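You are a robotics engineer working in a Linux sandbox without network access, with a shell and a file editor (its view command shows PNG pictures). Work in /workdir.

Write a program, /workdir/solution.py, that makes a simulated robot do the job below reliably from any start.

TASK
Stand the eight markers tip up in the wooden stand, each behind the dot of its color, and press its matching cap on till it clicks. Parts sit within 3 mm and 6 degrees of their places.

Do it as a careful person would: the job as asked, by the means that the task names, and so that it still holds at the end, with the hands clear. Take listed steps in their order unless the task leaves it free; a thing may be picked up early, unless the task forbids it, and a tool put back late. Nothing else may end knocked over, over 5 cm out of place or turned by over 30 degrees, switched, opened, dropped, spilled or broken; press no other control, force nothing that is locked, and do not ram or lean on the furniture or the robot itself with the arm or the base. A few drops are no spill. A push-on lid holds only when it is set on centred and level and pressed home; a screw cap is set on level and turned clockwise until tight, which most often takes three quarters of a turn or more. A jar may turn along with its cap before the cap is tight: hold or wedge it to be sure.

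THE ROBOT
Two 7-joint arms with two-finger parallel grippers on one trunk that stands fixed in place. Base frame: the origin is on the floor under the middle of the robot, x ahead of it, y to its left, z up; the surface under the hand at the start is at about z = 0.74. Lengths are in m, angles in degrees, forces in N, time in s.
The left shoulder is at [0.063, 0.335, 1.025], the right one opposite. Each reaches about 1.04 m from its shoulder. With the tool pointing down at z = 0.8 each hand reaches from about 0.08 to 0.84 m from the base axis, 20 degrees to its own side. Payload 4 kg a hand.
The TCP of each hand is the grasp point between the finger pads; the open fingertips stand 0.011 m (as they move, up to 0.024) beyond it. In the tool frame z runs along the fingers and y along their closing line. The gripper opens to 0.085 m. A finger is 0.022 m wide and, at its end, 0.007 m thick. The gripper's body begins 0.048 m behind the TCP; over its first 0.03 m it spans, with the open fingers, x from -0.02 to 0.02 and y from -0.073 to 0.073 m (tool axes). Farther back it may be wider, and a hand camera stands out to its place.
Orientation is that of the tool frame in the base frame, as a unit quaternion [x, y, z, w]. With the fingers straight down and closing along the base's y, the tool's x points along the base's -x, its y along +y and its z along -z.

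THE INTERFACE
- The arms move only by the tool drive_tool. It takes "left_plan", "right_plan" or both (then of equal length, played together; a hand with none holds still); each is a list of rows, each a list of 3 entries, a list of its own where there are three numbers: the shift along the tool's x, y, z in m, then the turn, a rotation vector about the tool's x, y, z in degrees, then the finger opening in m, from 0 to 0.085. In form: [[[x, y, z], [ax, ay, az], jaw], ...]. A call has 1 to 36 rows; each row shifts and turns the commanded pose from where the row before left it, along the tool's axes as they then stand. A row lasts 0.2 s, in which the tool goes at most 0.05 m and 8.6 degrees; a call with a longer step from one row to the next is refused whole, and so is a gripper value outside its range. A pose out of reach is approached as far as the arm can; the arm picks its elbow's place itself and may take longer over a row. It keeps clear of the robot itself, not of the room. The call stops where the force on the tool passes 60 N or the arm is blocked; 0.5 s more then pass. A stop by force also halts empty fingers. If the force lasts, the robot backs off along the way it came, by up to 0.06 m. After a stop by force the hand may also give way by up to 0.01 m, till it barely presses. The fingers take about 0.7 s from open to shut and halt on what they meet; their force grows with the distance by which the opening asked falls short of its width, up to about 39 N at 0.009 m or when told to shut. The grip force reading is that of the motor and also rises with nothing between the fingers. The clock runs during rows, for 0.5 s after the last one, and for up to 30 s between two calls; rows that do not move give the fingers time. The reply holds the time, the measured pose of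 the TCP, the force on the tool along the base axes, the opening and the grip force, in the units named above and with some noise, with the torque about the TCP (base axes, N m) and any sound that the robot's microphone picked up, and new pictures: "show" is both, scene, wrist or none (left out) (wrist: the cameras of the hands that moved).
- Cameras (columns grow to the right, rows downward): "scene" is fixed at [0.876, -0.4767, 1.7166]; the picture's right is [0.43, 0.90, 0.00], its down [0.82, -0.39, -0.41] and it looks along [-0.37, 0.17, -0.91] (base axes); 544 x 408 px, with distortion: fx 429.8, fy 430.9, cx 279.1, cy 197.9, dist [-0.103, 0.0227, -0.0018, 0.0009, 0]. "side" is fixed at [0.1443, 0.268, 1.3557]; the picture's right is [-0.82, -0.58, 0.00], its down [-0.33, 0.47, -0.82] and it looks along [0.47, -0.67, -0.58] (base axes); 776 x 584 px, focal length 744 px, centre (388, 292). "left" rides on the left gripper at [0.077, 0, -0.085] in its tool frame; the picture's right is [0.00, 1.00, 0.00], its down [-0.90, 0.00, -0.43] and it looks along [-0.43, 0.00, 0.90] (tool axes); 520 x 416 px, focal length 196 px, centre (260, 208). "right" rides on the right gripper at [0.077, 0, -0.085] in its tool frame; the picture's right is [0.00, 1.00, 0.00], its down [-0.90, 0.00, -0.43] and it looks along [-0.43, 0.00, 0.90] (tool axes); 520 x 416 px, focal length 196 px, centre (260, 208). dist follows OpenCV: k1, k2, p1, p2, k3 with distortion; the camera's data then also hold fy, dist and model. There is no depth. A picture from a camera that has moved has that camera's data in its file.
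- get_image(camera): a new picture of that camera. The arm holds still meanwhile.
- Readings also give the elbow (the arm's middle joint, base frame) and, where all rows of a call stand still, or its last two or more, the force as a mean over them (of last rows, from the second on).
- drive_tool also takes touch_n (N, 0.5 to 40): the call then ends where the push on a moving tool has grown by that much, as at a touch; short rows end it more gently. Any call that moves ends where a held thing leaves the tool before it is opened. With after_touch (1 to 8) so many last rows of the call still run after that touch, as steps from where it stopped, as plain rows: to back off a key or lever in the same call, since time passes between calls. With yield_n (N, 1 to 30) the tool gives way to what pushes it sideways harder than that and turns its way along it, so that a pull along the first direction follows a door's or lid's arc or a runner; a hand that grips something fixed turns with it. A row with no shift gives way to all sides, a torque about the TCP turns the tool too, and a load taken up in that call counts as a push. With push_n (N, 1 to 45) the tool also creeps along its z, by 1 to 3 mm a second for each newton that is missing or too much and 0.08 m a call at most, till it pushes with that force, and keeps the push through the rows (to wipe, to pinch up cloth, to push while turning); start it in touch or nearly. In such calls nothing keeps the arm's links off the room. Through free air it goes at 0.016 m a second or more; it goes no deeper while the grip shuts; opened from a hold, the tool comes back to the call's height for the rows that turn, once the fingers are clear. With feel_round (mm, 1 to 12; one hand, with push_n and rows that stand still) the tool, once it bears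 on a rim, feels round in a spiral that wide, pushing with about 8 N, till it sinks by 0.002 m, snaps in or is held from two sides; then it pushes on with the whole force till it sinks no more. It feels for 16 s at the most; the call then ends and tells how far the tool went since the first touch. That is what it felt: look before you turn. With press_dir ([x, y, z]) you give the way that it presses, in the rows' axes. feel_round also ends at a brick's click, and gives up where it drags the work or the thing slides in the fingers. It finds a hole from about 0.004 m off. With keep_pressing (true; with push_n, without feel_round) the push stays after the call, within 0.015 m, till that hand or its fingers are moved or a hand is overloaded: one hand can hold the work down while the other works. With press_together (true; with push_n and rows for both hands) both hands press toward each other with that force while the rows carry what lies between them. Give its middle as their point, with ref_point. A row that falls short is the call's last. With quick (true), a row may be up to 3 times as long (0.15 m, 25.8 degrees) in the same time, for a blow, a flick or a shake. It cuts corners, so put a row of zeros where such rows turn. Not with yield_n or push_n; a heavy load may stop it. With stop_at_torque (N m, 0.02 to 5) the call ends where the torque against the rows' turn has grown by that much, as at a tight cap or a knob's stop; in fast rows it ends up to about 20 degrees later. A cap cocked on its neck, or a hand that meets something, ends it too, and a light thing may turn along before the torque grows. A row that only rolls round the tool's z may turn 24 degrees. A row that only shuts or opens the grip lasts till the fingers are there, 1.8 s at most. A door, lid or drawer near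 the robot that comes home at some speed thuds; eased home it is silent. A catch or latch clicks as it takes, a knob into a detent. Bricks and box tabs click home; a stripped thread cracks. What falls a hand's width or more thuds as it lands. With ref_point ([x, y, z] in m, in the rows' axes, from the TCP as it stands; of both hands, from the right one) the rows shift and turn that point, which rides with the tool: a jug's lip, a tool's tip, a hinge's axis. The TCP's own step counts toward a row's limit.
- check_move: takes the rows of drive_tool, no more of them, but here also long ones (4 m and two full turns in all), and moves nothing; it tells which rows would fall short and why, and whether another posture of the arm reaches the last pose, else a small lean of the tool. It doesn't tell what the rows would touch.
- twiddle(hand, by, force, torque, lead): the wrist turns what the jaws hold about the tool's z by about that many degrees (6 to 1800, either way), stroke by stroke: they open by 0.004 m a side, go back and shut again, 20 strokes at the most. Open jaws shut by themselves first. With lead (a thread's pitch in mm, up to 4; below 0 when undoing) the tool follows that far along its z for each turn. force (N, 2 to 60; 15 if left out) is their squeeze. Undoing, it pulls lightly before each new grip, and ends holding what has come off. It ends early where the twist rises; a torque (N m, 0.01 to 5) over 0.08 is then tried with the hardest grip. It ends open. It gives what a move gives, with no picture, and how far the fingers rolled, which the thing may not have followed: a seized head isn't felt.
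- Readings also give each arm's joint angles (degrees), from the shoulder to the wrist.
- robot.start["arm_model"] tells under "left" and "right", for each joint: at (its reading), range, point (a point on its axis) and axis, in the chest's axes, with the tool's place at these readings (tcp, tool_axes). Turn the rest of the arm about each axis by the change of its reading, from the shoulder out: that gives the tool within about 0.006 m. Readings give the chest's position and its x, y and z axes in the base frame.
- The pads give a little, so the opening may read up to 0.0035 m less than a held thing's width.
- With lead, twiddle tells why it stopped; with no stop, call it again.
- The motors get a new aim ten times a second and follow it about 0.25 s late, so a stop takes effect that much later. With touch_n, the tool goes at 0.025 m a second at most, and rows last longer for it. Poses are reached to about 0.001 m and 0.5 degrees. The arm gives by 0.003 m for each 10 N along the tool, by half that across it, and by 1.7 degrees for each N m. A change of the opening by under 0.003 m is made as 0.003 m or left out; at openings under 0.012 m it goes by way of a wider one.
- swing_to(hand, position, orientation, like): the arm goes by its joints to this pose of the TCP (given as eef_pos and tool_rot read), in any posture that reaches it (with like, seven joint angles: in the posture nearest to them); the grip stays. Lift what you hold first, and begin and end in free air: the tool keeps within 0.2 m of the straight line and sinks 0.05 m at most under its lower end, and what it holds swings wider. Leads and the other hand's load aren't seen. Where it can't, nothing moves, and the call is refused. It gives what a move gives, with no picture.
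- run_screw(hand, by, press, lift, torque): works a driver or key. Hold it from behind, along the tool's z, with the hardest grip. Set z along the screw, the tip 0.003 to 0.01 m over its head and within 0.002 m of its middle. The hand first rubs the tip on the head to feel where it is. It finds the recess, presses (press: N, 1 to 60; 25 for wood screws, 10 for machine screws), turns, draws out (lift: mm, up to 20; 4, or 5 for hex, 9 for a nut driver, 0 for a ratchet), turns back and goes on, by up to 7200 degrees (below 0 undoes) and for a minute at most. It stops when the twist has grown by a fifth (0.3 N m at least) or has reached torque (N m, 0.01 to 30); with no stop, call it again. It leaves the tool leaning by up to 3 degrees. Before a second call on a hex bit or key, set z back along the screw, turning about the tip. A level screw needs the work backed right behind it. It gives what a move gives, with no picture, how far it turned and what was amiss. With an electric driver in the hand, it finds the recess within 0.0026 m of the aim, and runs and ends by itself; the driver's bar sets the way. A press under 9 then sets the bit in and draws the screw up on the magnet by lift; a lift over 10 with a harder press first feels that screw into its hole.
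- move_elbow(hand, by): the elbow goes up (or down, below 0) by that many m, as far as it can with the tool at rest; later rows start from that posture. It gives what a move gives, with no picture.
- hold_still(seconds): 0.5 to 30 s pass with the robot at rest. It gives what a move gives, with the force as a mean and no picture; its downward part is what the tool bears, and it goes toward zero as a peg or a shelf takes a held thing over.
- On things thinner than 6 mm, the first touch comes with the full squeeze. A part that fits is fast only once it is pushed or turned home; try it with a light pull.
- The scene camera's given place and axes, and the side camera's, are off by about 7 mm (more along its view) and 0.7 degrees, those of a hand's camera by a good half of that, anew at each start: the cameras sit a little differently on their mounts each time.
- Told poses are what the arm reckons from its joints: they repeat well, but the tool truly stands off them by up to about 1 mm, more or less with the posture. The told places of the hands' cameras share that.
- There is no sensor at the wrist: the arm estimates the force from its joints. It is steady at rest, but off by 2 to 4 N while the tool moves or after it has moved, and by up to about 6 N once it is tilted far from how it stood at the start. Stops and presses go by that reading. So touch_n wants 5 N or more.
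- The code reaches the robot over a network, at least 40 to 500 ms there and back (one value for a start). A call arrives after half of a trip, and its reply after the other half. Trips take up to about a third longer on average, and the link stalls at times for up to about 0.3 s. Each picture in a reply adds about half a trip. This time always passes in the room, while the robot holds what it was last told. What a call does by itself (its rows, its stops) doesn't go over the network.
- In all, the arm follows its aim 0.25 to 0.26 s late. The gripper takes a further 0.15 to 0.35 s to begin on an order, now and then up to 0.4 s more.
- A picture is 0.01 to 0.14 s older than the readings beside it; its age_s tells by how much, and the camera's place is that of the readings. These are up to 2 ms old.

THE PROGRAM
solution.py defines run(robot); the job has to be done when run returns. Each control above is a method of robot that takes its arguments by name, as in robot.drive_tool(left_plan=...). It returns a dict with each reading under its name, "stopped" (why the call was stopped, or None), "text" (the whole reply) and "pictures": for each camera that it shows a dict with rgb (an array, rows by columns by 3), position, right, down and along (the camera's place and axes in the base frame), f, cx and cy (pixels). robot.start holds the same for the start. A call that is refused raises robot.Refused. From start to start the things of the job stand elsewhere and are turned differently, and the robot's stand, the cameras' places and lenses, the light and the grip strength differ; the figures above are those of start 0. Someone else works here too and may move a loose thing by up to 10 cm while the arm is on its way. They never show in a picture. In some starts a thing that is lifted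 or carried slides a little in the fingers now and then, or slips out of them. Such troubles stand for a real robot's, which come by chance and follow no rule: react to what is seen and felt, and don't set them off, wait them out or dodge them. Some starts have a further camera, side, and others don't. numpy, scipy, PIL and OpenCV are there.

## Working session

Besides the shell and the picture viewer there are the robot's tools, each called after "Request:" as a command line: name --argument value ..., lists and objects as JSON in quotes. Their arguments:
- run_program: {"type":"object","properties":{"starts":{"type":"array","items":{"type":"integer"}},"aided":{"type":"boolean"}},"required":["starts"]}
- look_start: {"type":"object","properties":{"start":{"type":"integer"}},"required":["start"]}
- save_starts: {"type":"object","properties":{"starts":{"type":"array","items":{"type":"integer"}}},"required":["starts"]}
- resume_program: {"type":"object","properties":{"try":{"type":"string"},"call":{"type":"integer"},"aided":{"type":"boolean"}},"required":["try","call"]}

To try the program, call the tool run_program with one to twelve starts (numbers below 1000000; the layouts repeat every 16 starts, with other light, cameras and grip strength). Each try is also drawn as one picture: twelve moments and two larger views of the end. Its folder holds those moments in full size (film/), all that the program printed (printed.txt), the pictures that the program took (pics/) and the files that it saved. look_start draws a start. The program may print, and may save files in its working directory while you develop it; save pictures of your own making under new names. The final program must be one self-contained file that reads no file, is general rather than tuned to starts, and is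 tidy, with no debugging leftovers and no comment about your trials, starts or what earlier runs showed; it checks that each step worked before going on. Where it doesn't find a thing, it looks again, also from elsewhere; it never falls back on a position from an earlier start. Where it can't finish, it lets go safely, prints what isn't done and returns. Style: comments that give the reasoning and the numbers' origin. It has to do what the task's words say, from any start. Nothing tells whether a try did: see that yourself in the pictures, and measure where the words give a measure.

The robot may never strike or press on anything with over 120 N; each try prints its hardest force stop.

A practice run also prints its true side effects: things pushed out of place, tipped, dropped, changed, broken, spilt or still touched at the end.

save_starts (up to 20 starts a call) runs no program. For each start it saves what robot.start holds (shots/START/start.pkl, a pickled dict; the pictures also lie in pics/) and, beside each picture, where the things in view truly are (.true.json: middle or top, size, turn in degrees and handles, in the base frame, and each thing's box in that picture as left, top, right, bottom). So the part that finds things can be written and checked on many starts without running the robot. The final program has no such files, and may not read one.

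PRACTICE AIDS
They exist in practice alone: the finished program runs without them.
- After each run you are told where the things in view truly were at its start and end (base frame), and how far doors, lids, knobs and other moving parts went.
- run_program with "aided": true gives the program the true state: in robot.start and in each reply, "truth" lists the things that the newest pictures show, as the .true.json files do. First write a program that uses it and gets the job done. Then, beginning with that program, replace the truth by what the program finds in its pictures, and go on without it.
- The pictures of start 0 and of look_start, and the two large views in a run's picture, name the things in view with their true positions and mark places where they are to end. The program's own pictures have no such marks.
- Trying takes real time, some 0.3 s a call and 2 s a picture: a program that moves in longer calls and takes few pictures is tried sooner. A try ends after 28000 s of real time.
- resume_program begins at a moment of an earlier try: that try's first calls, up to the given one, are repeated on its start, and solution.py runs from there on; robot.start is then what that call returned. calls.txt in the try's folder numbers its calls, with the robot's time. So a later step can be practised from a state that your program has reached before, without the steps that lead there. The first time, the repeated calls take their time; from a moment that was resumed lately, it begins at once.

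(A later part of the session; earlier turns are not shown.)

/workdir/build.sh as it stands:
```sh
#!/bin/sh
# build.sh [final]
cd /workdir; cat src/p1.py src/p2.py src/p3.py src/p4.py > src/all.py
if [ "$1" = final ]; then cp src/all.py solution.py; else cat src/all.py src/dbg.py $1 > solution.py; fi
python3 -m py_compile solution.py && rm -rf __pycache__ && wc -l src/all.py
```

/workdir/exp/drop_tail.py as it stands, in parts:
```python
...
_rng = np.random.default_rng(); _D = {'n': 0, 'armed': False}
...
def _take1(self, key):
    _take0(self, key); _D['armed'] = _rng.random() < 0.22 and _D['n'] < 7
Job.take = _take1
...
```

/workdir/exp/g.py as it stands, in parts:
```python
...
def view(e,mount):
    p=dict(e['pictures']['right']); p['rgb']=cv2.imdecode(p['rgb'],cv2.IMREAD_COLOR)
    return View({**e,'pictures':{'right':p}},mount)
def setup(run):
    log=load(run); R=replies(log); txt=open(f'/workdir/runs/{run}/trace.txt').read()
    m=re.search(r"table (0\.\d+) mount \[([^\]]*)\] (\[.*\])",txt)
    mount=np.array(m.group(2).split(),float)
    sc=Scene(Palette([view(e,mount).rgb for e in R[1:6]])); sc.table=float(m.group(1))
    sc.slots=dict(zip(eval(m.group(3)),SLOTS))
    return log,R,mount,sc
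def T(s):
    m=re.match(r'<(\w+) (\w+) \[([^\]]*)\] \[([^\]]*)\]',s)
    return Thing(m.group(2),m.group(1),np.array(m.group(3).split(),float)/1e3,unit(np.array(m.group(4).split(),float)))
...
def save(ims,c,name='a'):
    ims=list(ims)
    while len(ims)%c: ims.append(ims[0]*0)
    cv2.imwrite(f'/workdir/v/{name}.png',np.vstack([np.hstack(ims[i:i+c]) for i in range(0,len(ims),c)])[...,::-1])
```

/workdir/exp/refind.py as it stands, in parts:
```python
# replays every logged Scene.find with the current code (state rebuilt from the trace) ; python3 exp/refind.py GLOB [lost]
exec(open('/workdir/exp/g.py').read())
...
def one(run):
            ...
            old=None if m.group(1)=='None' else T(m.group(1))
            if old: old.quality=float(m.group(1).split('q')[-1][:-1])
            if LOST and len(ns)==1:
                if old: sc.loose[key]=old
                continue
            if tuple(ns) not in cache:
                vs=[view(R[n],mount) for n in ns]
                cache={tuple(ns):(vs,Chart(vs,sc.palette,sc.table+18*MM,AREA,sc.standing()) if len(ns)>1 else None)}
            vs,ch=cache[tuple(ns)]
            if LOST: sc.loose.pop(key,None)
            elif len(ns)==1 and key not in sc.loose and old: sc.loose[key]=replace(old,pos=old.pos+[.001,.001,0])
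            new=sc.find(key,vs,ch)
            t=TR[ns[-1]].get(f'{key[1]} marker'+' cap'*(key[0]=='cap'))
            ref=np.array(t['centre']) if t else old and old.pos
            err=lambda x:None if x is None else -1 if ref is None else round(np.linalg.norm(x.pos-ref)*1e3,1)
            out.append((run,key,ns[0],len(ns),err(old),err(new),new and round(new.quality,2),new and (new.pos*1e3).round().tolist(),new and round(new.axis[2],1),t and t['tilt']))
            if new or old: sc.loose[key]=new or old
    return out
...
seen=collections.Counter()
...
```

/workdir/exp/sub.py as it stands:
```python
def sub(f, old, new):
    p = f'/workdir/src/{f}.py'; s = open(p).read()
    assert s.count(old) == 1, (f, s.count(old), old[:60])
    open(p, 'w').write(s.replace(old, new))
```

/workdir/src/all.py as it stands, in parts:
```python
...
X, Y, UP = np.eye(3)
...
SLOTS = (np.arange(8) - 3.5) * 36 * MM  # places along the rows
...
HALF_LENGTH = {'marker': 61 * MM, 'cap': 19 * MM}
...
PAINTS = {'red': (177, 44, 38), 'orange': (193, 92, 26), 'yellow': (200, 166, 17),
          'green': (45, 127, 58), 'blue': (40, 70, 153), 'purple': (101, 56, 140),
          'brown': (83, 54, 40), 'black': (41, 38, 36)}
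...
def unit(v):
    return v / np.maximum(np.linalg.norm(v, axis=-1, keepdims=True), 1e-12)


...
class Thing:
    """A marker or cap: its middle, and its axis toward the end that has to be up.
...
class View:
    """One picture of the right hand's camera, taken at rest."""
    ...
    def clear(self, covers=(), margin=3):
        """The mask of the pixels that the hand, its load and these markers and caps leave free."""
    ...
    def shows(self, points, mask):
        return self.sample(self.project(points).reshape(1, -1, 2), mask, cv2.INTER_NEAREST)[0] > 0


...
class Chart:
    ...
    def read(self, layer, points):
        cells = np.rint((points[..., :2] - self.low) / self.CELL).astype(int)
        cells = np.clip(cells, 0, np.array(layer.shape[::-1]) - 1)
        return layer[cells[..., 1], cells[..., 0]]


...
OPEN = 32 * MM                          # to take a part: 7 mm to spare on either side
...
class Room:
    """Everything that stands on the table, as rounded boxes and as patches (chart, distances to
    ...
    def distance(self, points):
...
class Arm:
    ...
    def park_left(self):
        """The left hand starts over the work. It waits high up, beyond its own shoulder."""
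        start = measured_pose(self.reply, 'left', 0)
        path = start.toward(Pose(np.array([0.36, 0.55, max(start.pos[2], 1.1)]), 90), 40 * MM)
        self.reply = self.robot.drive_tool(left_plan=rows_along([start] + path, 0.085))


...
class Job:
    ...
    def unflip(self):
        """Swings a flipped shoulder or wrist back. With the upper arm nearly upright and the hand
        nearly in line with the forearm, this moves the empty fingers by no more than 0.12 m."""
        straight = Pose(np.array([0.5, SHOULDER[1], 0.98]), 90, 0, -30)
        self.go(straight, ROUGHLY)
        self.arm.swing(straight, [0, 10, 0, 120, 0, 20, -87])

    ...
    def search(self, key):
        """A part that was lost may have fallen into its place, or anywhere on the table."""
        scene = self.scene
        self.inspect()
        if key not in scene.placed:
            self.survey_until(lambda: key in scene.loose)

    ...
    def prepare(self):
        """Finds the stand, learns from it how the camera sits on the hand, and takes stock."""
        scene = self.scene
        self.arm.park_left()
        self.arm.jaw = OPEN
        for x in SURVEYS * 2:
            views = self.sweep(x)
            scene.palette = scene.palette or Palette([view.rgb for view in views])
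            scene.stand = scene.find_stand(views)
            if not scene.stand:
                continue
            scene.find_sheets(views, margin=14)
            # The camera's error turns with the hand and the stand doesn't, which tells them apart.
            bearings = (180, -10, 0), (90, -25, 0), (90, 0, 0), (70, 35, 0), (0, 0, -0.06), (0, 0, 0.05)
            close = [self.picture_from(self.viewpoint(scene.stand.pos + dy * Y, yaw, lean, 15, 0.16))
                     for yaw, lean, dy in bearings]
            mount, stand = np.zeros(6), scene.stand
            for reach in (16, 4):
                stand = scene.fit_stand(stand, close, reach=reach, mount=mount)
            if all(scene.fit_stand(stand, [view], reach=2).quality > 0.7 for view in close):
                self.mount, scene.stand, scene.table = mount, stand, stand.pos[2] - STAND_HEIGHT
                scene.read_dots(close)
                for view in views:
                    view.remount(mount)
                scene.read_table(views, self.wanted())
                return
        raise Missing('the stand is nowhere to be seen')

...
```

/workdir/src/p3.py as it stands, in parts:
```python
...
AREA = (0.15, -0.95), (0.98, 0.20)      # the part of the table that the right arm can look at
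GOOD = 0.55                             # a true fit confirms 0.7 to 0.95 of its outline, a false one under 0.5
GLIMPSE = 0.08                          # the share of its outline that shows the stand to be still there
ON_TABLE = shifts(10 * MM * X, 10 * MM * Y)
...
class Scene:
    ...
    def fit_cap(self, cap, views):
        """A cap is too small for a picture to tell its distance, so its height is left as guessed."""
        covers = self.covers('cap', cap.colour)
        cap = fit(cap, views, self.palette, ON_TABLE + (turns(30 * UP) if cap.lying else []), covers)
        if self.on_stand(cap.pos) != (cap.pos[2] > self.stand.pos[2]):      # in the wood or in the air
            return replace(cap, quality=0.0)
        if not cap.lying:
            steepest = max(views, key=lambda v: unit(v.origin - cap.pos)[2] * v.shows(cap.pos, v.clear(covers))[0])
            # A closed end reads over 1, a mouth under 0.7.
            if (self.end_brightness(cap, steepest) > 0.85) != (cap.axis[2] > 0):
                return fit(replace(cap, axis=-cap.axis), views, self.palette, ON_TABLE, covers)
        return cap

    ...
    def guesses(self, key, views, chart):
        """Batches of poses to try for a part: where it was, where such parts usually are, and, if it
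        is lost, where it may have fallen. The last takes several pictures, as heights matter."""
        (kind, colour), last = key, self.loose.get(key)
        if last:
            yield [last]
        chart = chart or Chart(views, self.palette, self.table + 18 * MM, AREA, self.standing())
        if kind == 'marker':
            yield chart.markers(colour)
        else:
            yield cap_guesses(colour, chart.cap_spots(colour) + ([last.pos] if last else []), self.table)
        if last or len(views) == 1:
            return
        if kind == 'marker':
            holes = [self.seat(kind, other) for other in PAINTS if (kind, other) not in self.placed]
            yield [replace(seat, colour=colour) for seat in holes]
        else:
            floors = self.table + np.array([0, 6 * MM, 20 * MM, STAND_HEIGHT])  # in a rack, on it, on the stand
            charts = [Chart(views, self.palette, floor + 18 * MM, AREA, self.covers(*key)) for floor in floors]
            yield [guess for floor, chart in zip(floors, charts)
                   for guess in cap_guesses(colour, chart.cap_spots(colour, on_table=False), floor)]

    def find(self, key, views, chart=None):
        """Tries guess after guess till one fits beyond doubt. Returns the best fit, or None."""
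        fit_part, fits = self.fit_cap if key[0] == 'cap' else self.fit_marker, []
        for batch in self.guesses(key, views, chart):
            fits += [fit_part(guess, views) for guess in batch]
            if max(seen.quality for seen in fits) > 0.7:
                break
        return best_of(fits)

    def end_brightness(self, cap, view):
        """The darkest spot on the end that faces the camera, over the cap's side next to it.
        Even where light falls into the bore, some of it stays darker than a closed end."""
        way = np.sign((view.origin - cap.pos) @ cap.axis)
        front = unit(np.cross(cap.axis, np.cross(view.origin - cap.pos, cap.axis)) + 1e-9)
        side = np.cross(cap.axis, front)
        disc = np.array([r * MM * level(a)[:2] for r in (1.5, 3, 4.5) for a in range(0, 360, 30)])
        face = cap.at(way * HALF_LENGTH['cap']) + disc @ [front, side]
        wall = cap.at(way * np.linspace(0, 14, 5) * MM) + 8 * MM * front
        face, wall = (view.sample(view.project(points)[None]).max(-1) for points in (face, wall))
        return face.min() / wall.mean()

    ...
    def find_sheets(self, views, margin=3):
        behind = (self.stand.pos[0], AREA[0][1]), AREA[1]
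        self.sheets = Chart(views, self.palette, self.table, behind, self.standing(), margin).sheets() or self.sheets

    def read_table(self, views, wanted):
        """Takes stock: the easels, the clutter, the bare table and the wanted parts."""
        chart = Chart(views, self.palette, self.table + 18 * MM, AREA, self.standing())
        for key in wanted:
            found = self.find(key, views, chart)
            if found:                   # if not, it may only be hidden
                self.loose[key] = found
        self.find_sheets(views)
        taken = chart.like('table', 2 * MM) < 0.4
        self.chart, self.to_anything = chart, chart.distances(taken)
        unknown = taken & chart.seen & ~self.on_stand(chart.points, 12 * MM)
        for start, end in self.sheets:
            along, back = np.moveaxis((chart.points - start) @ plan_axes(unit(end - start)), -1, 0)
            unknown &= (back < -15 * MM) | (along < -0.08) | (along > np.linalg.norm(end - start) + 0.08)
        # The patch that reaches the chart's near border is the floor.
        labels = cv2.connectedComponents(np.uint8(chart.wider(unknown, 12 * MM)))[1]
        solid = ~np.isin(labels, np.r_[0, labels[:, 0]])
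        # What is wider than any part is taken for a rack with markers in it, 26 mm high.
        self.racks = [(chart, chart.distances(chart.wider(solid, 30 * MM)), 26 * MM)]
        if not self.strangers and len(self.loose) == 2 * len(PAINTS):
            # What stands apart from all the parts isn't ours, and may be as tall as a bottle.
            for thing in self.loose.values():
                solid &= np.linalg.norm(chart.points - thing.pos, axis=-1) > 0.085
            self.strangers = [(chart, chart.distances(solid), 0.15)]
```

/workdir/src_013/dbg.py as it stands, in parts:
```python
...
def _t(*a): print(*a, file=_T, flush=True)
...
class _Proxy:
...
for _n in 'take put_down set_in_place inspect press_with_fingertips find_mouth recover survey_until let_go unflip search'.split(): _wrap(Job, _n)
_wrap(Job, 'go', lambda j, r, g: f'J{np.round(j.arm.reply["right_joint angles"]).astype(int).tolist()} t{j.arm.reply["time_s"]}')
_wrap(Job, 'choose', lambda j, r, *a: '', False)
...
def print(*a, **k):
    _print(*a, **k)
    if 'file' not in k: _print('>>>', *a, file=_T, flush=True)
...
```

View /workdir/v/a.png

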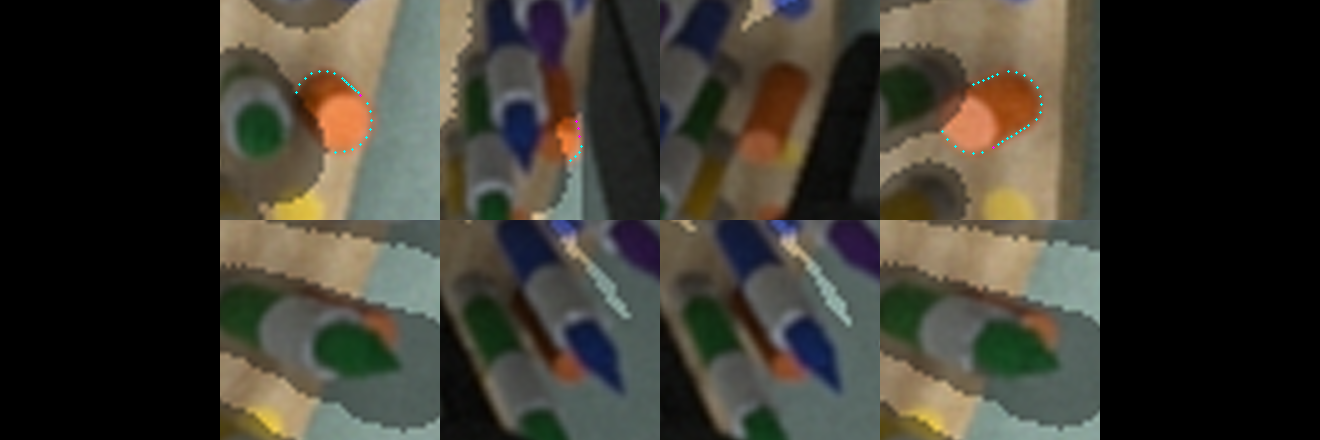

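```bash
cd /workdir && python3 - <<'E'
exec(open('/workdir/exp/sub.py').read())
sub('p3','''        if not cap.lying:
            steepest = max(views, key=lambda v: unit(v.origin - cap.pos)[2] * v.shows(cap.pos, v.clear(covers))[0])
            # A closed end reads over 1, a mouth under 0.7.
            if (self.end_brightness(cap, steepest) > 0.85) != (cap.axis[2] > 0):
''','''        top = cap.pos + HALF_LENGTH['cap'] * UP
        open_views = [] if cap.lying else [view for view in views if view.shows(top, view.clear(covers)).all()]
        if open_views:
            steepest = max(open_views, key=lambda view: unit(view.origin - top)[2])
            # From above, a closed end reads about 1 or more, and a mouth under 0.7.
            if (self.end_brightness(cap, steepest) > 0.85) != (cap.axis[2] > 0):
''')
sub('p3','''        for batch in self.guesses(key, views, chart):
            fits += [fit_part(guess, views) for guess in batch]
            if max(seen.quality for seen in fits) > 0.7:
                break
''','''        foreign = Room(self.table, [], self.sheets, self.strangers)     # these bear the same paints
        for batch in self.guesses(key, views, chart):
            fits += [fit_part(guess, views) for guess in batch if foreign.distance(guess.pos[None]) > 0]
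            if any(seen.quality > 0.7 for seen in fits):
                break
''')
sub('p3','return face.min() / wall.mean()','return face.min() / max(wall.mean(), 1)')
s=open('exp/refind.py').read()
s=s.replace("            vs,ch=cache[tuple(ns)]\n","""            vs,ch=cache[tuple(ns)]
            if len(ns)>1 and not sc.chart:
                sc.find_sheets([view(R[n],mount) for n in ns],14); sc.read_table(vs,[(k,c) for k in ('marker','cap') for c in PAINTS]); print(run,len(sc.loose),len(sc.strangers))
""")
open('exp/refind.py','w').write(s)
E
./build.sh; time python3 exp/refind.py '014_*'
```

```text
1528 src/all.py
014_start101 16 1
014_start103 16 1
014_start104 16 1
014_start106 16 1
1611 old ok 1541 new ok 1563 old false 33 new false 18
start100 cap orange 16 1 None None None None None 90
start101 marker brown 80 5 7.7 7.7 0.92 [834.0, -733.0, 754.0] 0.0 90
start101 marker brown 85 5 7.3 7.2 0.83 [835.0, -732.0, 754.0] 0.0 90
start102 cap black 144 5 0.0 None None None None None
start102 cap black 154 5 0.0 None None None None None
start104 cap orange 148 5 0.3 None None None None 180
start104 cap orange 171 5 0.2 0.2 0.79 [300.0, -621.0, 759.0] 1.0 180
start105 marker yellow 43 5 None None None None None 90
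start105 marker yellow 48 5 None None None None None 90
start107 cap orange 129 5 520.6 522.8 0.59 [438.0, 162.0, 749.0] 0.0 0
start107 cap orange 134 5 523.8 527.0 0.62 [434.0, 167.0, 759.0] 1.0 0
{('014_start100', ('cap', 'orange')): 1, ('014_start101', ('marker', 'brown')): 7, ('014_start102', ('cap', 'black')): 2, ('014_start104', ('cap', 'orange')): 3, ('014_start105', ('marker', 'yellow')): 14, ('014_start107', ('cap', 'orange')): 22}
real	2m21.814s
user	4m2.954s
sys	0m5.347s
```

```bash
cd /workdir && time python3 exp/refind.py '01[23]_*' 2>&1 | grep -v " 16 1$"
```

```text
012_start29 15 0
1403 old ok 1382 new ok 1386 old false 0 new false 9
start16 cap black 123 1 0.0 15.8 0.77 [694.0, 112.0, 759.0] 1.0 None
start16 cap black 124 1 None None None None None None
start29 cap orange 17 5 None None None None None None
start29 marker yellow 52 5 None None None None None None
start29 marker purple 52 5 None None None None None None
{('012_start16', ('cap', 'black')): 14, ('012_start29', ('cap', 'orange')): 1, ('012_start29', ('marker', 'yellow')): 1, ('012_start29', ('marker', 'purple')): 1}
real	1m45.828s
user	3m22.448s
sys	0m4.866s
```

```bash
cd /workdir && cat > /tmp/t.py <<'E'
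exec(open('/workdir/exp/g.py').read())
ims=[]
for run in ('014_start107','012_start16'):
    log,R,mount,sc=setup(run); txt=open(f'runs/{run}/trace.txt').read()
    m=re.search(r'find -> .*\[View(\d+),',txt); n0=int(m.group(1))
    sc.stand=T(re.findall(r'find_stand -> (<.*?>)',txt[:m.start()])[-1])
    vs=[view(R[n],mount) for n in range(n0,n0+5)]
    sc.read_table(vs,[(k,c) for k in ('marker','cap') for c in PAINTS]); print(len(sc.loose))
    im=np.clip(sc.chart.rgb*sc.palette.gain,0,255).astype(np.uint8); im[sc.strangers[0][1]==0,0]=255
    ims.append(im[-200:])
run='014_start102'; log,R,mount,sc=setup(run); txt=open(f'runs/{run}/trace.txt').read()
print(*re.findall(r'.*\[cap,black\]\n',txt)[-12:-4])
save([cv2.resize(i,None,fx=1.5,fy=1.5) for i in ims],2)
E
python3 /tmp/t.py | sed 's/  */ /g' | cut -c1-150
```

```text
16
16
 find -> <black cap [ 641.3 -289.5 759. ] [0. 0. 1.] q0.75> [View123,View124,View125,View126][cap,black]
 find -> <black cap [741.3 147. 749. ] [0.741 0.671 0. ] q0.59> [View144,View145,View146,View147][cap,black]
 find -> <black cap [ 642.2 -289.2 759. ] [0. 0. 1.] q0.77> [View149,View150,View151,View152][cap,black]
 find -> <black cap [698. 121.8 749. ] [0.033 0.999 0. ] q0.61> [View154,View155,View156,View157][cap,black]
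 take #748 [cap,black]
 take #749 [cap,black]
 take #750 [cap,black]
 find -> <black cap [ 642.4 -289.3 759. ] [0. 0. 1.] q0.77> [View174,View175,View176,View177][cap,black]
```

View /workdir/v/a.png

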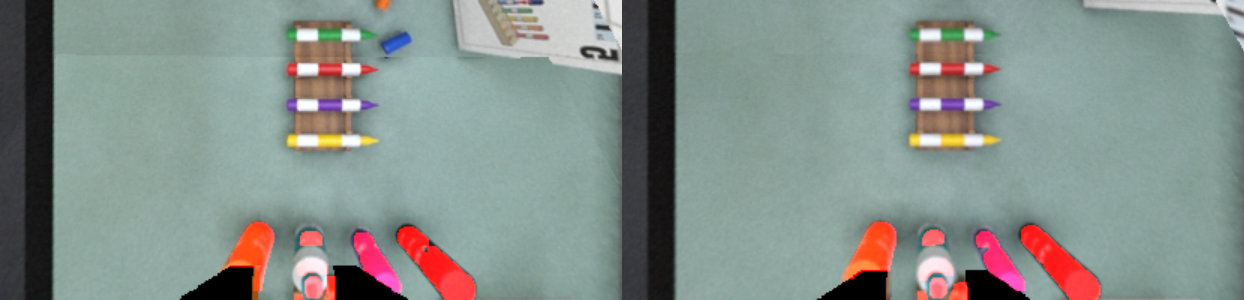

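```bash
cd /workdir && python3 - <<'E'
exec(open('/workdir/exp/sub.py').read())
sub('p3','''GOOD = 0.55                             # a true fit confirms 0.7 to 0.95 of its outline, a false one under 0.5
''','''GOOD, SURE = 0.55, 0.7                  # a true fit confirms 0.6 to 0.95 of its outline, a false one under 0.6
''')
sub('p3','''        if last or len(views) == 1:
''','''        if len(views) == 1 or (last and last.quality > SURE):
''')
sub('p3','seen.quality > 0.7 for seen in fits','seen.quality > SURE for seen in fits')
sub('p3','''            found = self.find(key, views, chart)
            if found:                   # if not, it may only be hidden
                self.loose[key] = found
''','''            found, last = self.find(key, views, chart), self.loose.get(key)
            if found and (not last or found.quality > min(SURE, last.quality)):     # else it may only be hidden
                self.loose[key] = found
''')
sub('p4','quality > 0.7 for view in close','quality > SURE for view in close')
E
cat > exp/unflip_tail.py <<'E'

def run(robot):
    job = Job(_Proxy(robot)); a = job.arm; a.jaw = OPEN; a.yaw = 90
    print(a.reply['right_joint angles'], a.flipped, a.pose)
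    job.scene.stand = Thing('stand', 'wood', np.array([.457, -.389, .772]), X); job.scene.slots = dict(zip(PAINTS, SLOTS)); job.scene.placed = {('marker', c) for c in PAINTS}
    a.park_left(); print(a.reply['left_eef_pos'], a.reply['left_joint angles'], a.reply['left_elbow'], a.reply['stopped'])
    try: job.unflip()
    except Exception as e: print('EXC', repr(e))
    for n, kw, e in _LOG[1:]: print(n, e['time_s'], e['right_eef_pos'], e['right_joint angles'], e['stopped'])
    pickle.dump(_LOG, open('log.pkl', 'wb'))
E
./build.sh exp/unflip_tail.py
```

```text
1528 src/all.py
```

Request:
resume_program --try "014_start104" --call 865

```text
start 104: the program ran to its end; ended at 1922 s after 2 calls; force stops 0; side effects: none; picture: runs/015_start104/film.png
truly, at the start (base frame, m): marker stand middle [0.531, -0.352, 0.756], turned 85.0 degrees; red marker middle [0.593, -0.108, 0.76], turned -90.0 degrees; orange marker middle [0.593, -0.611, 0.76], turned -90.0 degrees; yellow marker middle [0.593, -0.014, 0.76], turned -90.0 degrees; green marker middle [0.593, -0.155, 0.76], turned -90.0 degrees; blue marker middle [0.593, -0.658, 0.76], turned -90.0 degrees; purple marker middle [0.593, -0.061, 0.76], turned -90.0 degrees; brown marker middle [0.593, -0.705, 0.76], turned -90.0 degrees; black marker middle [0.593, -0.564, 0.76], turned -90.0 degrees; red marker cap middle [0.608, -0.484, 0.759], turned -66.0 degrees; orange marker cap middle [0.614, -0.361, 0.749], turned -80.0 degrees; yellow marker cap middle [0.702, -0.345, 0.749], turned 94.0 degrees; green marker cap middle [0.683, -0.54, 0.759], turned -68.0 degrees; blue marker cap middle [0.741, -0.194, 0.759], turned -63.0 degrees; purple marker cap middle [0.688, -0.47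, 0.749], turned -77.0 degrees; brown marker cap middle [0.638, -0.281, 0.759], turned -60.0 degrees
truly, at the end (base frame, m): marker stand middle [0.457, -0.39, 0.756], turned 84.0 degrees; red marker middle [0.436, -0.515, 0.807], turned -69.0 degrees; orange marker middle [0.44, -0.478, 0.807], turned -65.0 degrees; yellow marker middle [0.443, -0.442, 0.807], turned -63.0 degrees; green marker middle [0.447, -0.407, 0.807], turned -34.0 degrees; blue marker middle [0.451, -0.371, 0.807], turned -19.0 degrees; purple marker middle [0.454, -0.335, 0.807], turned -72.0 degrees; brown marker middle [0.458, -0.3, 0.807], turned -44.0 degrees; black marker middle [0.461, -0.264, 0.807], turned -1.0 degrees; red marker cap middle [0.608, -0.484, 0.759], turned -66.0 degrees; orange marker cap middle [0.298, -0.379, 0.749], turned 0.0 degrees; yellow marker cap middle [0.443, -0.442, 0.86], turned -108.0 degrees; green marker cap middle [0.358, -0.101, 0.749], turned -180.0 degrees; blue marker cap middle [0.592, -0.13, 0.755], turned -4.0 degrees; purple marker cap middle [0.454, -0.335, 0.86], turned -75.0 degrees; brown marker cap middle [0.458, -0.3, 0.86], turned -75.0 degrees
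[175.6, -32.4, 114.4, 121.5, 41.8, 80.0, -175.3] True Pose(pos=array([ 0.3008, -0.2378,  0.9181]), yaw=np.float64(90.17731564092912), lean=np.float64(-29.252035554540726), tilt=np.float64(-0.03749247575463784))
[0.3597, 0.5502, 1.1002] [4.2, 9.9, 49.4, 88.7, -7.3, 85.2, 135.3] [0.137, 0.332, 1.4391] None
EXC TypeError('<lambda>() takes 3 positional arguments but 4 were given')
drive_tool 1921.7 [0.4998, -0.3357, 0.9791] [108.6, -29.1, 87.6, 124.5, 61.8, 41.1, -147.1] None
```

```bash
cd /workdir && sed -i "s/_wrap(Job, 'go', lambda j, r, g:/_wrap(Job, 'go', lambda j, r, *g:/" src/dbg.py && ./build.sh exp/unflip_tail.py
```

```text
1528 src/all.py
```

Request:
resume_program --try "014_start104" --call 865

```text
start 104: the program ran to its end; ended at 1931 s after 4 calls; force stops 0; side effects: none; picture: runs/016_start104/film.png
truly, at the start (base frame, m): marker stand middle [0.531, -0.352, 0.756], turned 85.0 degrees; red marker middle [0.593, -0.108, 0.76], turned -90.0 degrees; orange marker middle [0.593, -0.611, 0.76], turned -90.0 degrees; yellow marker middle [0.593, -0.014, 0.76], turned -90.0 degrees; green marker middle [0.593, -0.155, 0.76], turned -90.0 degrees; blue marker middle [0.593, -0.658, 0.76], turned -90.0 degrees; purple marker middle [0.593, -0.061, 0.76], turned -90.0 degrees; brown marker middle [0.593, -0.705, 0.76], turned -90.0 degrees; black marker middle [0.593, -0.564, 0.76], turned -90.0 degrees; red marker cap middle [0.608, -0.484, 0.759], turned -66.0 degrees; orange marker cap middle [0.614, -0.361, 0.749], turned -80.0 degrees; yellow marker cap middle [0.702, -0.345, 0.749], turned 94.0 degrees; green marker cap middle [0.683, -0.54, 0.759], turned -68.0 degrees; blue marker cap middle [0.741, -0.194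, 0.759], turned -63.0 degrees; purple marker cap middle [0.688, -0.47, 0.749], turned -77.0 degrees; brown marker cap middle [0.638, -0.281, 0.759], turned -60.0 degrees
truly, at the end (base frame, m): marker stand middle [0.457, -0.39, 0.756], turned 84.0 degrees; red marker middle [0.436, -0.515, 0.807], turned -69.0 degrees; orange marker middle [0.44, -0.478, 0.807], turned -65.0 degrees; yellow marker middle [0.443, -0.442, 0.807], turned -63.0 degrees; green marker middle [0.447, -0.407, 0.807], turned -34.0 degrees; blue marker middle [0.451, -0.371, 0.807], turned -19.0 degrees; purple marker middle [0.454, -0.335, 0.807], turned -72.0 degrees; brown marker middle [0.458, -0.3, 0.807], turned -44.0 degrees; black marker middle [0.461, -0.264, 0.807], turned -1.0 degrees; red marker cap middle [0.608, -0.484, 0.759], turned -66.0 degrees; orange marker cap middle [0.298, -0.379, 0.749], turned 0.0 degrees; yellow marker cap middle [0.443, -0.442, 0.86], turned -108.0 degrees; green marker cap middle [0.358, -0.101, 0.749], turned -180.0 degrees; blue marker cap middle [0.592, -0.13, 0.755], turned -4.0 degrees; purple marker cap middle [0.454, -0.335, 0.86], turned -75.0 degrees; brown marker cap middle [0.458, -0.3, 0.86], turned -75.0 degrees
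[175.6, -32.4, 114.4, 121.5, 41.8, 80.0, -175.3] True Pose(pos=array([ 0.3008, -0.2378,  0.9181]), yaw=np.float64(90.17731564092912), lean=np.float64(-29.252035554540726), tilt=np.float64(-0.03749247575463784))
[0.3597, 0.5502, 1.1002] [4.2, 9.9, 49.4, 88.7, -7.3, 85.2, 135.3] [0.137, 0.332, 1.4391] None
drive_tool 1921.7 [0.4998, -0.3357, 0.9791] [108.6, -29.1, 87.6, 124.5, 61.8, 41.1, -147.1] None
move_elbow 1924.4 [0.4997, -0.3354, 0.9791] [118.2, -9.2, 116.3, 124.5, 20.8, 22.8, -106.6] None
swing_to 1930.9 [0.4996, -0.3349, 0.9807] [-0.1, 5.3, 1.2, 123.0, -1.7, 21.9, -87.4] None
```

```bash
cd /workdir && cat >> exp/drop_tail.py <<'E'
_SKIP = {'colour': str(_rng.choice(['orange', 'yellow', 'green', 'blue', 'purple', 'brown'])), 'left': 1}
_st0 = Job.see_through
def _st1(self, step, key):
    if key == ('marker', _SKIP['colour']) and _SKIP['left']:
        _SKIP['left'] = 0; _t('SKIP', key); return
    _st0(self, step, key)
Job.see_through = _st1
E
sed -i "s/_D\['n'\] < 7/_D['n'] < 6/" exp/drop_tail.py; ./build.sh exp/drop_tail.py
```

```text
1528 src/all.py
```

Request:
run_program --starts '[108,109,110,111,112,113]' --aided true

```text
start 108: the program ran to its end; ended at 1408 s after 833 calls; force stops 0; side effects: none; picture: runs/017_start108/film.png
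truly, at the start (base frame, m): marker stand middle [0.543, -0.358, 0.756], turned -72.0 degrees; red marker middle [0.593, -0.108, 0.76], turned -90.0 degrees; orange marker middle [0.593, -0.611, 0.76], turned -90.0 degrees; yellow marker middle [0.593, -0.014, 0.76], turned -90.0 degrees; green marker middle [0.593, -0.155, 0.76], turned -90.0 degrees; blue marker middle [0.593, -0.658, 0.76], turned -90.0 degrees; purple marker middle [0.593, -0.061, 0.76], turned -90.0 degrees; brown marker middle [0.593, -0.705, 0.76], turned -90.0 degrees; black marker middle [0.593, -0.564, 0.76], turned -90.0 degrees; red marker cap middle [0.691, -0.423, 0.759], turned -111.0 degrees; orange marker cap middle [0.713, -0.277, 0.759], turned -91.0 degrees; yellow marker cap middle [0.727, -0.356, 0.759], turned -89.0 degrees; green marker cap middle [0.713, -0.488, 0.759], turned -69.0 degrees; blue marker cap middle [0.658, -0.202, 0.759], turned -90.0 degrees; purple marker cap middle [0.656, -0.511, 0.759], turned -58.0 degrees; brown marker cap middle [0.648, -0.304, 0.759], turned -116.0 degrees
truly, at the end (base frame, m): marker stand middle [0.543, -0.358, 0.756], turned -72.0 degrees; red marker middle [0.512, -0.235, 0.807], turned -70.0 degrees; orange marker middle [0.523, -0.27, 0.807], turned -49.0 degrees; yellow marker middle [0.38, -0.62, 0.801], turned -3.0 degrees; green marker middle [0.545, -0.338, 0.807], turned 44.0 degrees; blue marker middle [0.556, -0.373, 0.807], turned -40.0 degrees; purple marker middle [0.567, -0.406, 0.807], turned -131.0 degrees; brown marker middle [0.578, -0.441, 0.807], turned -126.0 degrees; black marker middle [0.589, -0.476, 0.807], turned -58.0 degrees; red marker cap middle [0.512, -0.235, 0.86], turned -110.0 degrees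; orange marker cap middle [0.523, -0.27, 0.86], turned -106.0 degrees; yellow marker cap middle [0.727, -0.356, 0.759], turned -89.0 degrees; green marker cap middle [0.545, -0.338, 0.86], turned 7.0 degrees; blue marker cap middle [0.556, -0.373, 0.86], turned -90.0 degrees; purple marker cap middle [0.567, -0.406, 0.86], turned -89.0 degrees; brown marker cap middle [0.578, -0.441, 0.86], turned -117.0 degrees
Not done: the yellow marker is not in its place; the yellow cap is not in its place
calls [833, 202] real 852 cpu 59

start 109: the program ran to its end; ended at 1629 s after 851 calls; force stops 0; side effects: none; picture: runs/017_start109/film.png
truly, at the start (base frame, m): marker stand middle [0.572, -0.362, 0.756], turned -101.0 degrees; red marker middle [0.593, -0.108, 0.76], turned -90.0 degrees; orange marker middle [0.593, -0.611, 0.76], turned -90.0 degrees; yellow marker middle [0.593, -0.014, 0.76], turned -90.0 degrees; green marker middle [0.593, -0.155, 0.76], turned -90.0 degrees; blue marker middle [0.593, -0.658, 0.76], turned -90.0 degrees; purple marker middle [0.593, -0.061, 0.76], turned -90.0 degrees; brown marker middle [0.593, -0.705, 0.76], turned -90.0 degrees; black marker middle [0.593, -0.564, 0.76], turned -90.0 degrees; red marker cap middle [0.676, -0.425, 0.759], turned -109.0 degrees; orange marker cap middle [0.679, -0.224, 0.759], turned -70.0 degrees; yellow marker cap middle [0.721, -0.394, 0.759], turned -100.0 degrees; green marker cap middle [0.739, -0.534, 0.759], turned -108.0 degrees; blue marker cap middle [0.746, -0.222, 0.759], turned -67.0 degrees; purple marker cap middle [0.679, -0.484, 0.749], turned -45.0 degrees; brown marker cap middle [0.673, -0.318, 0.759], turned -65.0 degrees
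truly, at the end (base frame, m): marker stand middle [0.573, -0.362, 0.756], turned -101.0 degrees; red marker middle [0.605, -0.24, 0.807], turned -19.0 degrees; orange marker middle [0.598, -0.275, 0.807], turned -19.0 degrees; yellow marker middle [0.592, -0.31, 0.807], turned 177.0 degrees; green marker middle [0.4, -0.62, 0.801], turned -2.0 degrees; blue marker middle [0.577, -0.381, 0.807], turned -14.0 degrees; purple marker middle [0.57, -0.416, 0.807], turned -74.0 degrees; brown marker middle [0.563, -0.452, 0.807], turned -39.0 degrees; black marker middle [0.556, -0.487, 0.807], turned -36.0 degrees; red marker cap middle [0.605, -0.24, 0.86], turned -125.0 degrees; orange marker cap middle [0.598, -0.275, 0.86], turned -73.0 degrees; yellow marker cap middle [0.592, -0.31, 0.86], turned -115.0 degrees; green marker cap middle [0.739, -0.534, 0.759], turned -108.0 degrees; blue marker cap middle [0.577, -0.381, 0.86], turned 142.0 degrees; purple marker cap middle [0.57, -0.416, 0.86], turned 138.0 degrees; brown marker cap middle [0.563, -0.452, 0.86], turned -66.0 degrees
Not done: the green marker is not in its place; the green cap is not in its place
calls [851, 222] real 952 cpu 71

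start 110: the program ran to its end; ended at 1431 s after 828 calls; force stops 0; side effects: marker yellow on the floor; picture: runs/017_start110/film.png
truly, at the start (base frame, m): marker stand middle [0.56, -0.377, 0.756], turned 94.0 degrees; red marker middle [0.593, -0.108, 0.76], turned -90.0 degrees; orange marker middle [0.593, -0.611, 0.76], turned -90.0 degrees; yellow marker middle [0.593, -0.014, 0.76], turned -90.0 degrees; green marker middle [0.593, -0.155, 0.76], turned -90.0 degrees; blue marker middle [0.593, -0.658, 0.76], turned -90.0 degrees; purple marker middle [0.593, -0.061, 0.76], turned -90.0 degrees; brown marker middle [0.593, -0.705, 0.76], turned -90.0 degrees; black marker middle [0.593, -0.564, 0.76], turned -90.0 degrees; red marker cap middle [0.629, -0.453, 0.759], turned -98.0 degrees; orange marker cap middle [0.663, -0.226, 0.759], turned -126.0 degrees; yellow marker cap middle [0.673, -0.346, 0.759], turned -72.0 degrees; green marker cap middle [0.69, -0.584, 0.749], turned 171.0 degrees; blue marker cap middle [0.681, -0.159, 0.749], turned -7.0 degrees; purple marker cap middle [0.7, -0.434, 0.759], turned -110.0 degrees; brown marker cap middle [0.675, -0.299, 0.759], turned -118.0 degrees
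truly, at the end (base frame, m): marker stand middle [0.56, -0.377, 0.756], turned 94.0 degrees; red marker middle [0.562, -0.504, 0.807], turned -43.0 degrees; orange marker middle [0.559, -0.467, 0.807], turned -37.0 degrees; yellow marker middle [0.726, -0.194, 0.008], turned -9.0 degrees; green marker middle [0.554, -0.396, 0.807], turned -33.0 degrees; blue marker middle [0.551, -0.36, 0.807], turned -64.0 degrees; purple marker middle [0.548, -0.325, 0.807], turned 166.0 degrees; brown marker middle [0.361, -0.679, 0.801], turned -4.0 degrees; black marker middle [0.543, -0.252, 0.807], turned -67.0 degrees; red marker cap middle [0.562, -0.504, 0.86], turned 166.0 degrees; orange marker cap middle [0.559, -0.467, 0.86], turned -141.0 degrees; yellow marker cap middle [0.673, -0.346, 0.759], turned -72.0 degrees; green marker cap middle [0.554, -0.396, 0.86], turned -73.0 degrees; blue marker cap middle [0.551, -0.36, 0.86], turned -118.0 degrees; purple marker cap middle [0.548, -0.325, 0.86], turned -105.0 degrees; brown marker cap middle [0.675, -0.299, 0.759], turned -118.0 degrees
Not done: the yellow marker is not in its place; the brown marker is not in its place; the yellow cap is not in its place; the brown cap is not in its place
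calls [828, 220] real 863 cpu 65

start 111: the program ran to its end; ended at 1209 s after 696 calls; force stops 0; side effects: none; picture: runs/017_start111/film.png
truly, at the start (base frame, m): marker stand middle [0.511, -0.358, 0.756], turned -107.0 degrees; red marker middle [0.593, -0.108, 0.76], turned -90.0 degrees; orange marker middle [0.593, -0.611, 0.76], turned -90.0 degrees; yellow marker middle [0.593, -0.014, 0.76], turned -90.0 degrees; green marker middle [0.593, -0.155, 0.76], turned -90.0 degrees; blue marker middle [0.593, -0.658, 0.76], turned -90.0 degrees; purple marker middle [0.593, -0.061, 0.76], turned -90.0 degrees; brown marker middle [0.593, -0.705, 0.76], turned -90.0 degrees; black marker middle [0.593, -0.564, 0.76], turned -90.0 degrees; red marker cap middle [0.627, -0.32, 0.759], turned -69.0 degrees; orange marker cap middle [0.678, -0.231, 0.759], turned -107.0 degrees; yellow marker cap middle [0.688, -0.424, 0.759], turned -103.0 degrees; green marker cap middle [0.614, -0.479, 0.759], turned -110.0 degrees; blue marker cap middle [0.714, -0.158, 0.759], turned -77.0 degrees; purple marker cap middle [0.635, -0.431, 0.759], turned -112.0 degrees; brown marker cap middle [0.701, -0.342, 0.759], turned -114.0 degrees
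truly, at the end (base frame, m): marker stand middle [0.512, -0.358, 0.756], turned -107.0 degrees; red marker middle [0.556, -0.239, 0.807], turned -47.0 degrees; orange marker middle [0.545, -0.274, 0.807], turned -25.0 degrees; yellow marker middle [0.535, -0.309, 0.807], turned -40.0 degrees; green marker middle [0.525, -0.343, 0.807], turned -33.0 degrees; blue marker middle [0.515, -0.377, 0.807], turned -62.0 degrees; purple marker middle [0.36, -0.621, 0.801], turned 1.0 degrees; brown marker middle [0.494, -0.446, 0.807], turned -37.0 degrees; black marker middle [0.483, -0.481, 0.807], turned -39.0 degrees; red marker cap middle [0.556, -0.239, 0.86], turned -70.0 degrees; orange marker cap middle [0.545, -0.274, 0.86], turned -105.0 degrees; yellow marker cap middle [0.535, -0.309, 0.86], turned -103.0 degrees; green marker cap middle [0.525, -0.343, 0.86], turned -135.0 degrees; blue marker cap middle [0.515, -0.377, 0.86], turned -58.0 degrees; purple marker cap middle [0.635, -0.431, 0.759], turned -112.0 degrees; brown marker cap middle [0.494, -0.446, 0.86], turned -134.0 degrees
Not done: the purple marker is not in its place; the purple cap is not in its place
calls [696, 165] real 737 cpu 46

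start 112: the program ran to its end; ended at 1422 s after 817 calls; force stops 0; side effects: none; picture: runs/017_start112/film.png
truly, at the start (base frame, m): marker stand middle [0.585, -0.375, 0.756], turned -88.0 degrees; red marker middle [0.593, -0.108, 0.76], turned -90.0 degrees; orange marker middle [0.593, -0.611, 0.76], turned -90.0 degrees; yellow marker middle [0.593, -0.014, 0.76], turned -90.0 degrees; green marker middle [0.593, -0.155, 0.76], turned -90.0 degrees; blue marker middle [0.593, -0.658, 0.76], turned -90.0 degrees; purple marker middle [0.593, -0.061, 0.76], turned -90.0 degrees; brown marker middle [0.593, -0.705, 0.76], turned -90.0 degrees; black marker middle [0.593, -0.564, 0.76], turned -90.0 degrees; red marker cap middle [0.719, -0.404, 0.749], turned 23.0 degrees; orange marker cap middle [0.722, -0.226, 0.759], turned -78.0 degrees; yellow marker cap middle [0.711, -0.346, 0.759], turned -92.0 degrees; green marker cap middle [0.724, -0.511, 0.759], turned -72.0 degrees; blue marker cap middle [0.705, -0.308, 0.759], turned -109.0 degrees; purple marker cap middle [0.667, -0.492, 0.749], turned 142.0 degrees; brown marker cap middle [0.683, -0.242, 0.759], turned -108.0 degrees
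truly, at the end (base frame, m): marker stand middle [0.585, -0.375, 0.756], turned -88.0 degrees; red marker middle [0.589, -0.249, 0.807], turned 18.0 degrees; orange marker middle [0.59, -0.284, 0.807], turned -77.0 degrees; yellow marker middle [0.591, -0.32, 0.807], turned -49.0 degrees; green marker middle [0.592, -0.356, 0.807], turned -64.0 degrees; blue marker middle [0.594, -0.392, 0.807], turned -94.0 degrees; purple marker middle [0.595, -0.428, 0.807], turned -42.0 degrees; brown marker middle [0.596, -0.465, 0.807], turned -33.0 degrees; black marker middle [0.597, -0.5, 0.807], turned -63.0 degrees; red marker cap middle [0.589, -0.249, 0.86], turned -151.0 degrees; orange marker cap middle [0.59, -0.284, 0.86], turned -94.0 degrees; yellow marker cap middle [0.591, -0.32, 0.86], turned -107.0 degrees; green marker cap middle [0.592, -0.356, 0.86], turned -14.0 degrees; blue marker cap middle [0.594, -0.392, 0.86], turned -109.0 degrees; purple marker cap middle [0.595, -0.428, 0.86], turned -75.0 degrees; brown marker cap middle [0.596, -0.465, 0.86], turned 148.0 degrees
All eight markers stand, with their caps on.
calls [817, 169] real 882 cpu 49

start 113: the program ran to its end; ended at 1533 s after 772 calls; force stops 0; side effects: none; picture: runs/017_start113/film.png
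truly, at the start (base frame, m): marker stand middle [0.594, -0.367, 0.756], turned -92.0 degrees; red marker middle [0.593, -0.108, 0.76], turned -90.0 degrees; orange marker middle [0.593, -0.611, 0.76], turned -90.0 degrees; yellow marker middle [0.593, -0.014, 0.76], turned -90.0 degrees; green marker middle [0.593, -0.155, 0.76], turned -90.0 degrees; blue marker middle [0.593, -0.658, 0.76], turned -90.0 degrees; purple marker middle [0.593, -0.061, 0.76], turned -90.0 degrees; brown marker middle [0.593, -0.705, 0.76], turned -90.0 degrees; black marker middle [0.593, -0.564, 0.76], turned -90.0 degrees; red marker cap middle [0.674, -0.442, 0.759], turned -98.0 degrees; orange marker cap middle [0.717, -0.269, 0.749], turned -144.0 degrees; yellow marker cap middle [0.72, -0.365, 0.759], turned -81.0 degrees; green marker cap middle [0.712, -0.465, 0.759], turned -81.0 degrees; blue marker cap middle [0.726, -0.172, 0.759], turned -72.0 degrees; purple marker cap middle [0.66, -0.513, 0.759], turned -83.0 degrees; brown marker cap middle [0.726, -0.318, 0.759], turned -113.0 degrees
truly, at the end (base frame, m): marker stand middle [0.594, -0.367, 0.756], turned -92.0 degrees; red marker middle [0.605, -0.241, 0.807], turned -48.0 degrees; orange marker middle [0.604, -0.277, 0.807], turned -18.0 degrees; yellow marker middle [0.604, -0.313, 0.807], turned -18.0 degrees; green marker middle [0.602, -0.349, 0.807], turned 131.0 degrees; blue marker middle [0.601, -0.385, 0.807], turned -35.0 degrees; purple marker middle [0.652, -0.356, 0.748], turned 177.0 degrees; brown marker middle [0.599, -0.457, 0.807], turned -123.0 degrees; black marker middle [0.598, -0.492, 0.807], turned -62.0 degrees; red marker cap middle [0.605, -0.241, 0.86], turned -100.0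 degrees; orange marker cap middle [0.604, -0.277, 0.86], turned -75.0 degrees; yellow marker cap middle [0.604, -0.313, 0.86], turned -80.0 degrees; green marker cap middle [0.602, -0.349, 0.86], turned -96.0 degrees; blue marker cap middle [0.601, -0.385, 0.86], turned -73.0 degrees; purple marker cap middle [0.66, -0.513, 0.759], turned -83.0 degrees; brown marker cap middle [0.599, -0.457, 0.86], turned -69.0 degrees
Not done: the purple marker is not in its place; the purple cap is not in its place
calls [772, 172] real 918 cpu 53
```

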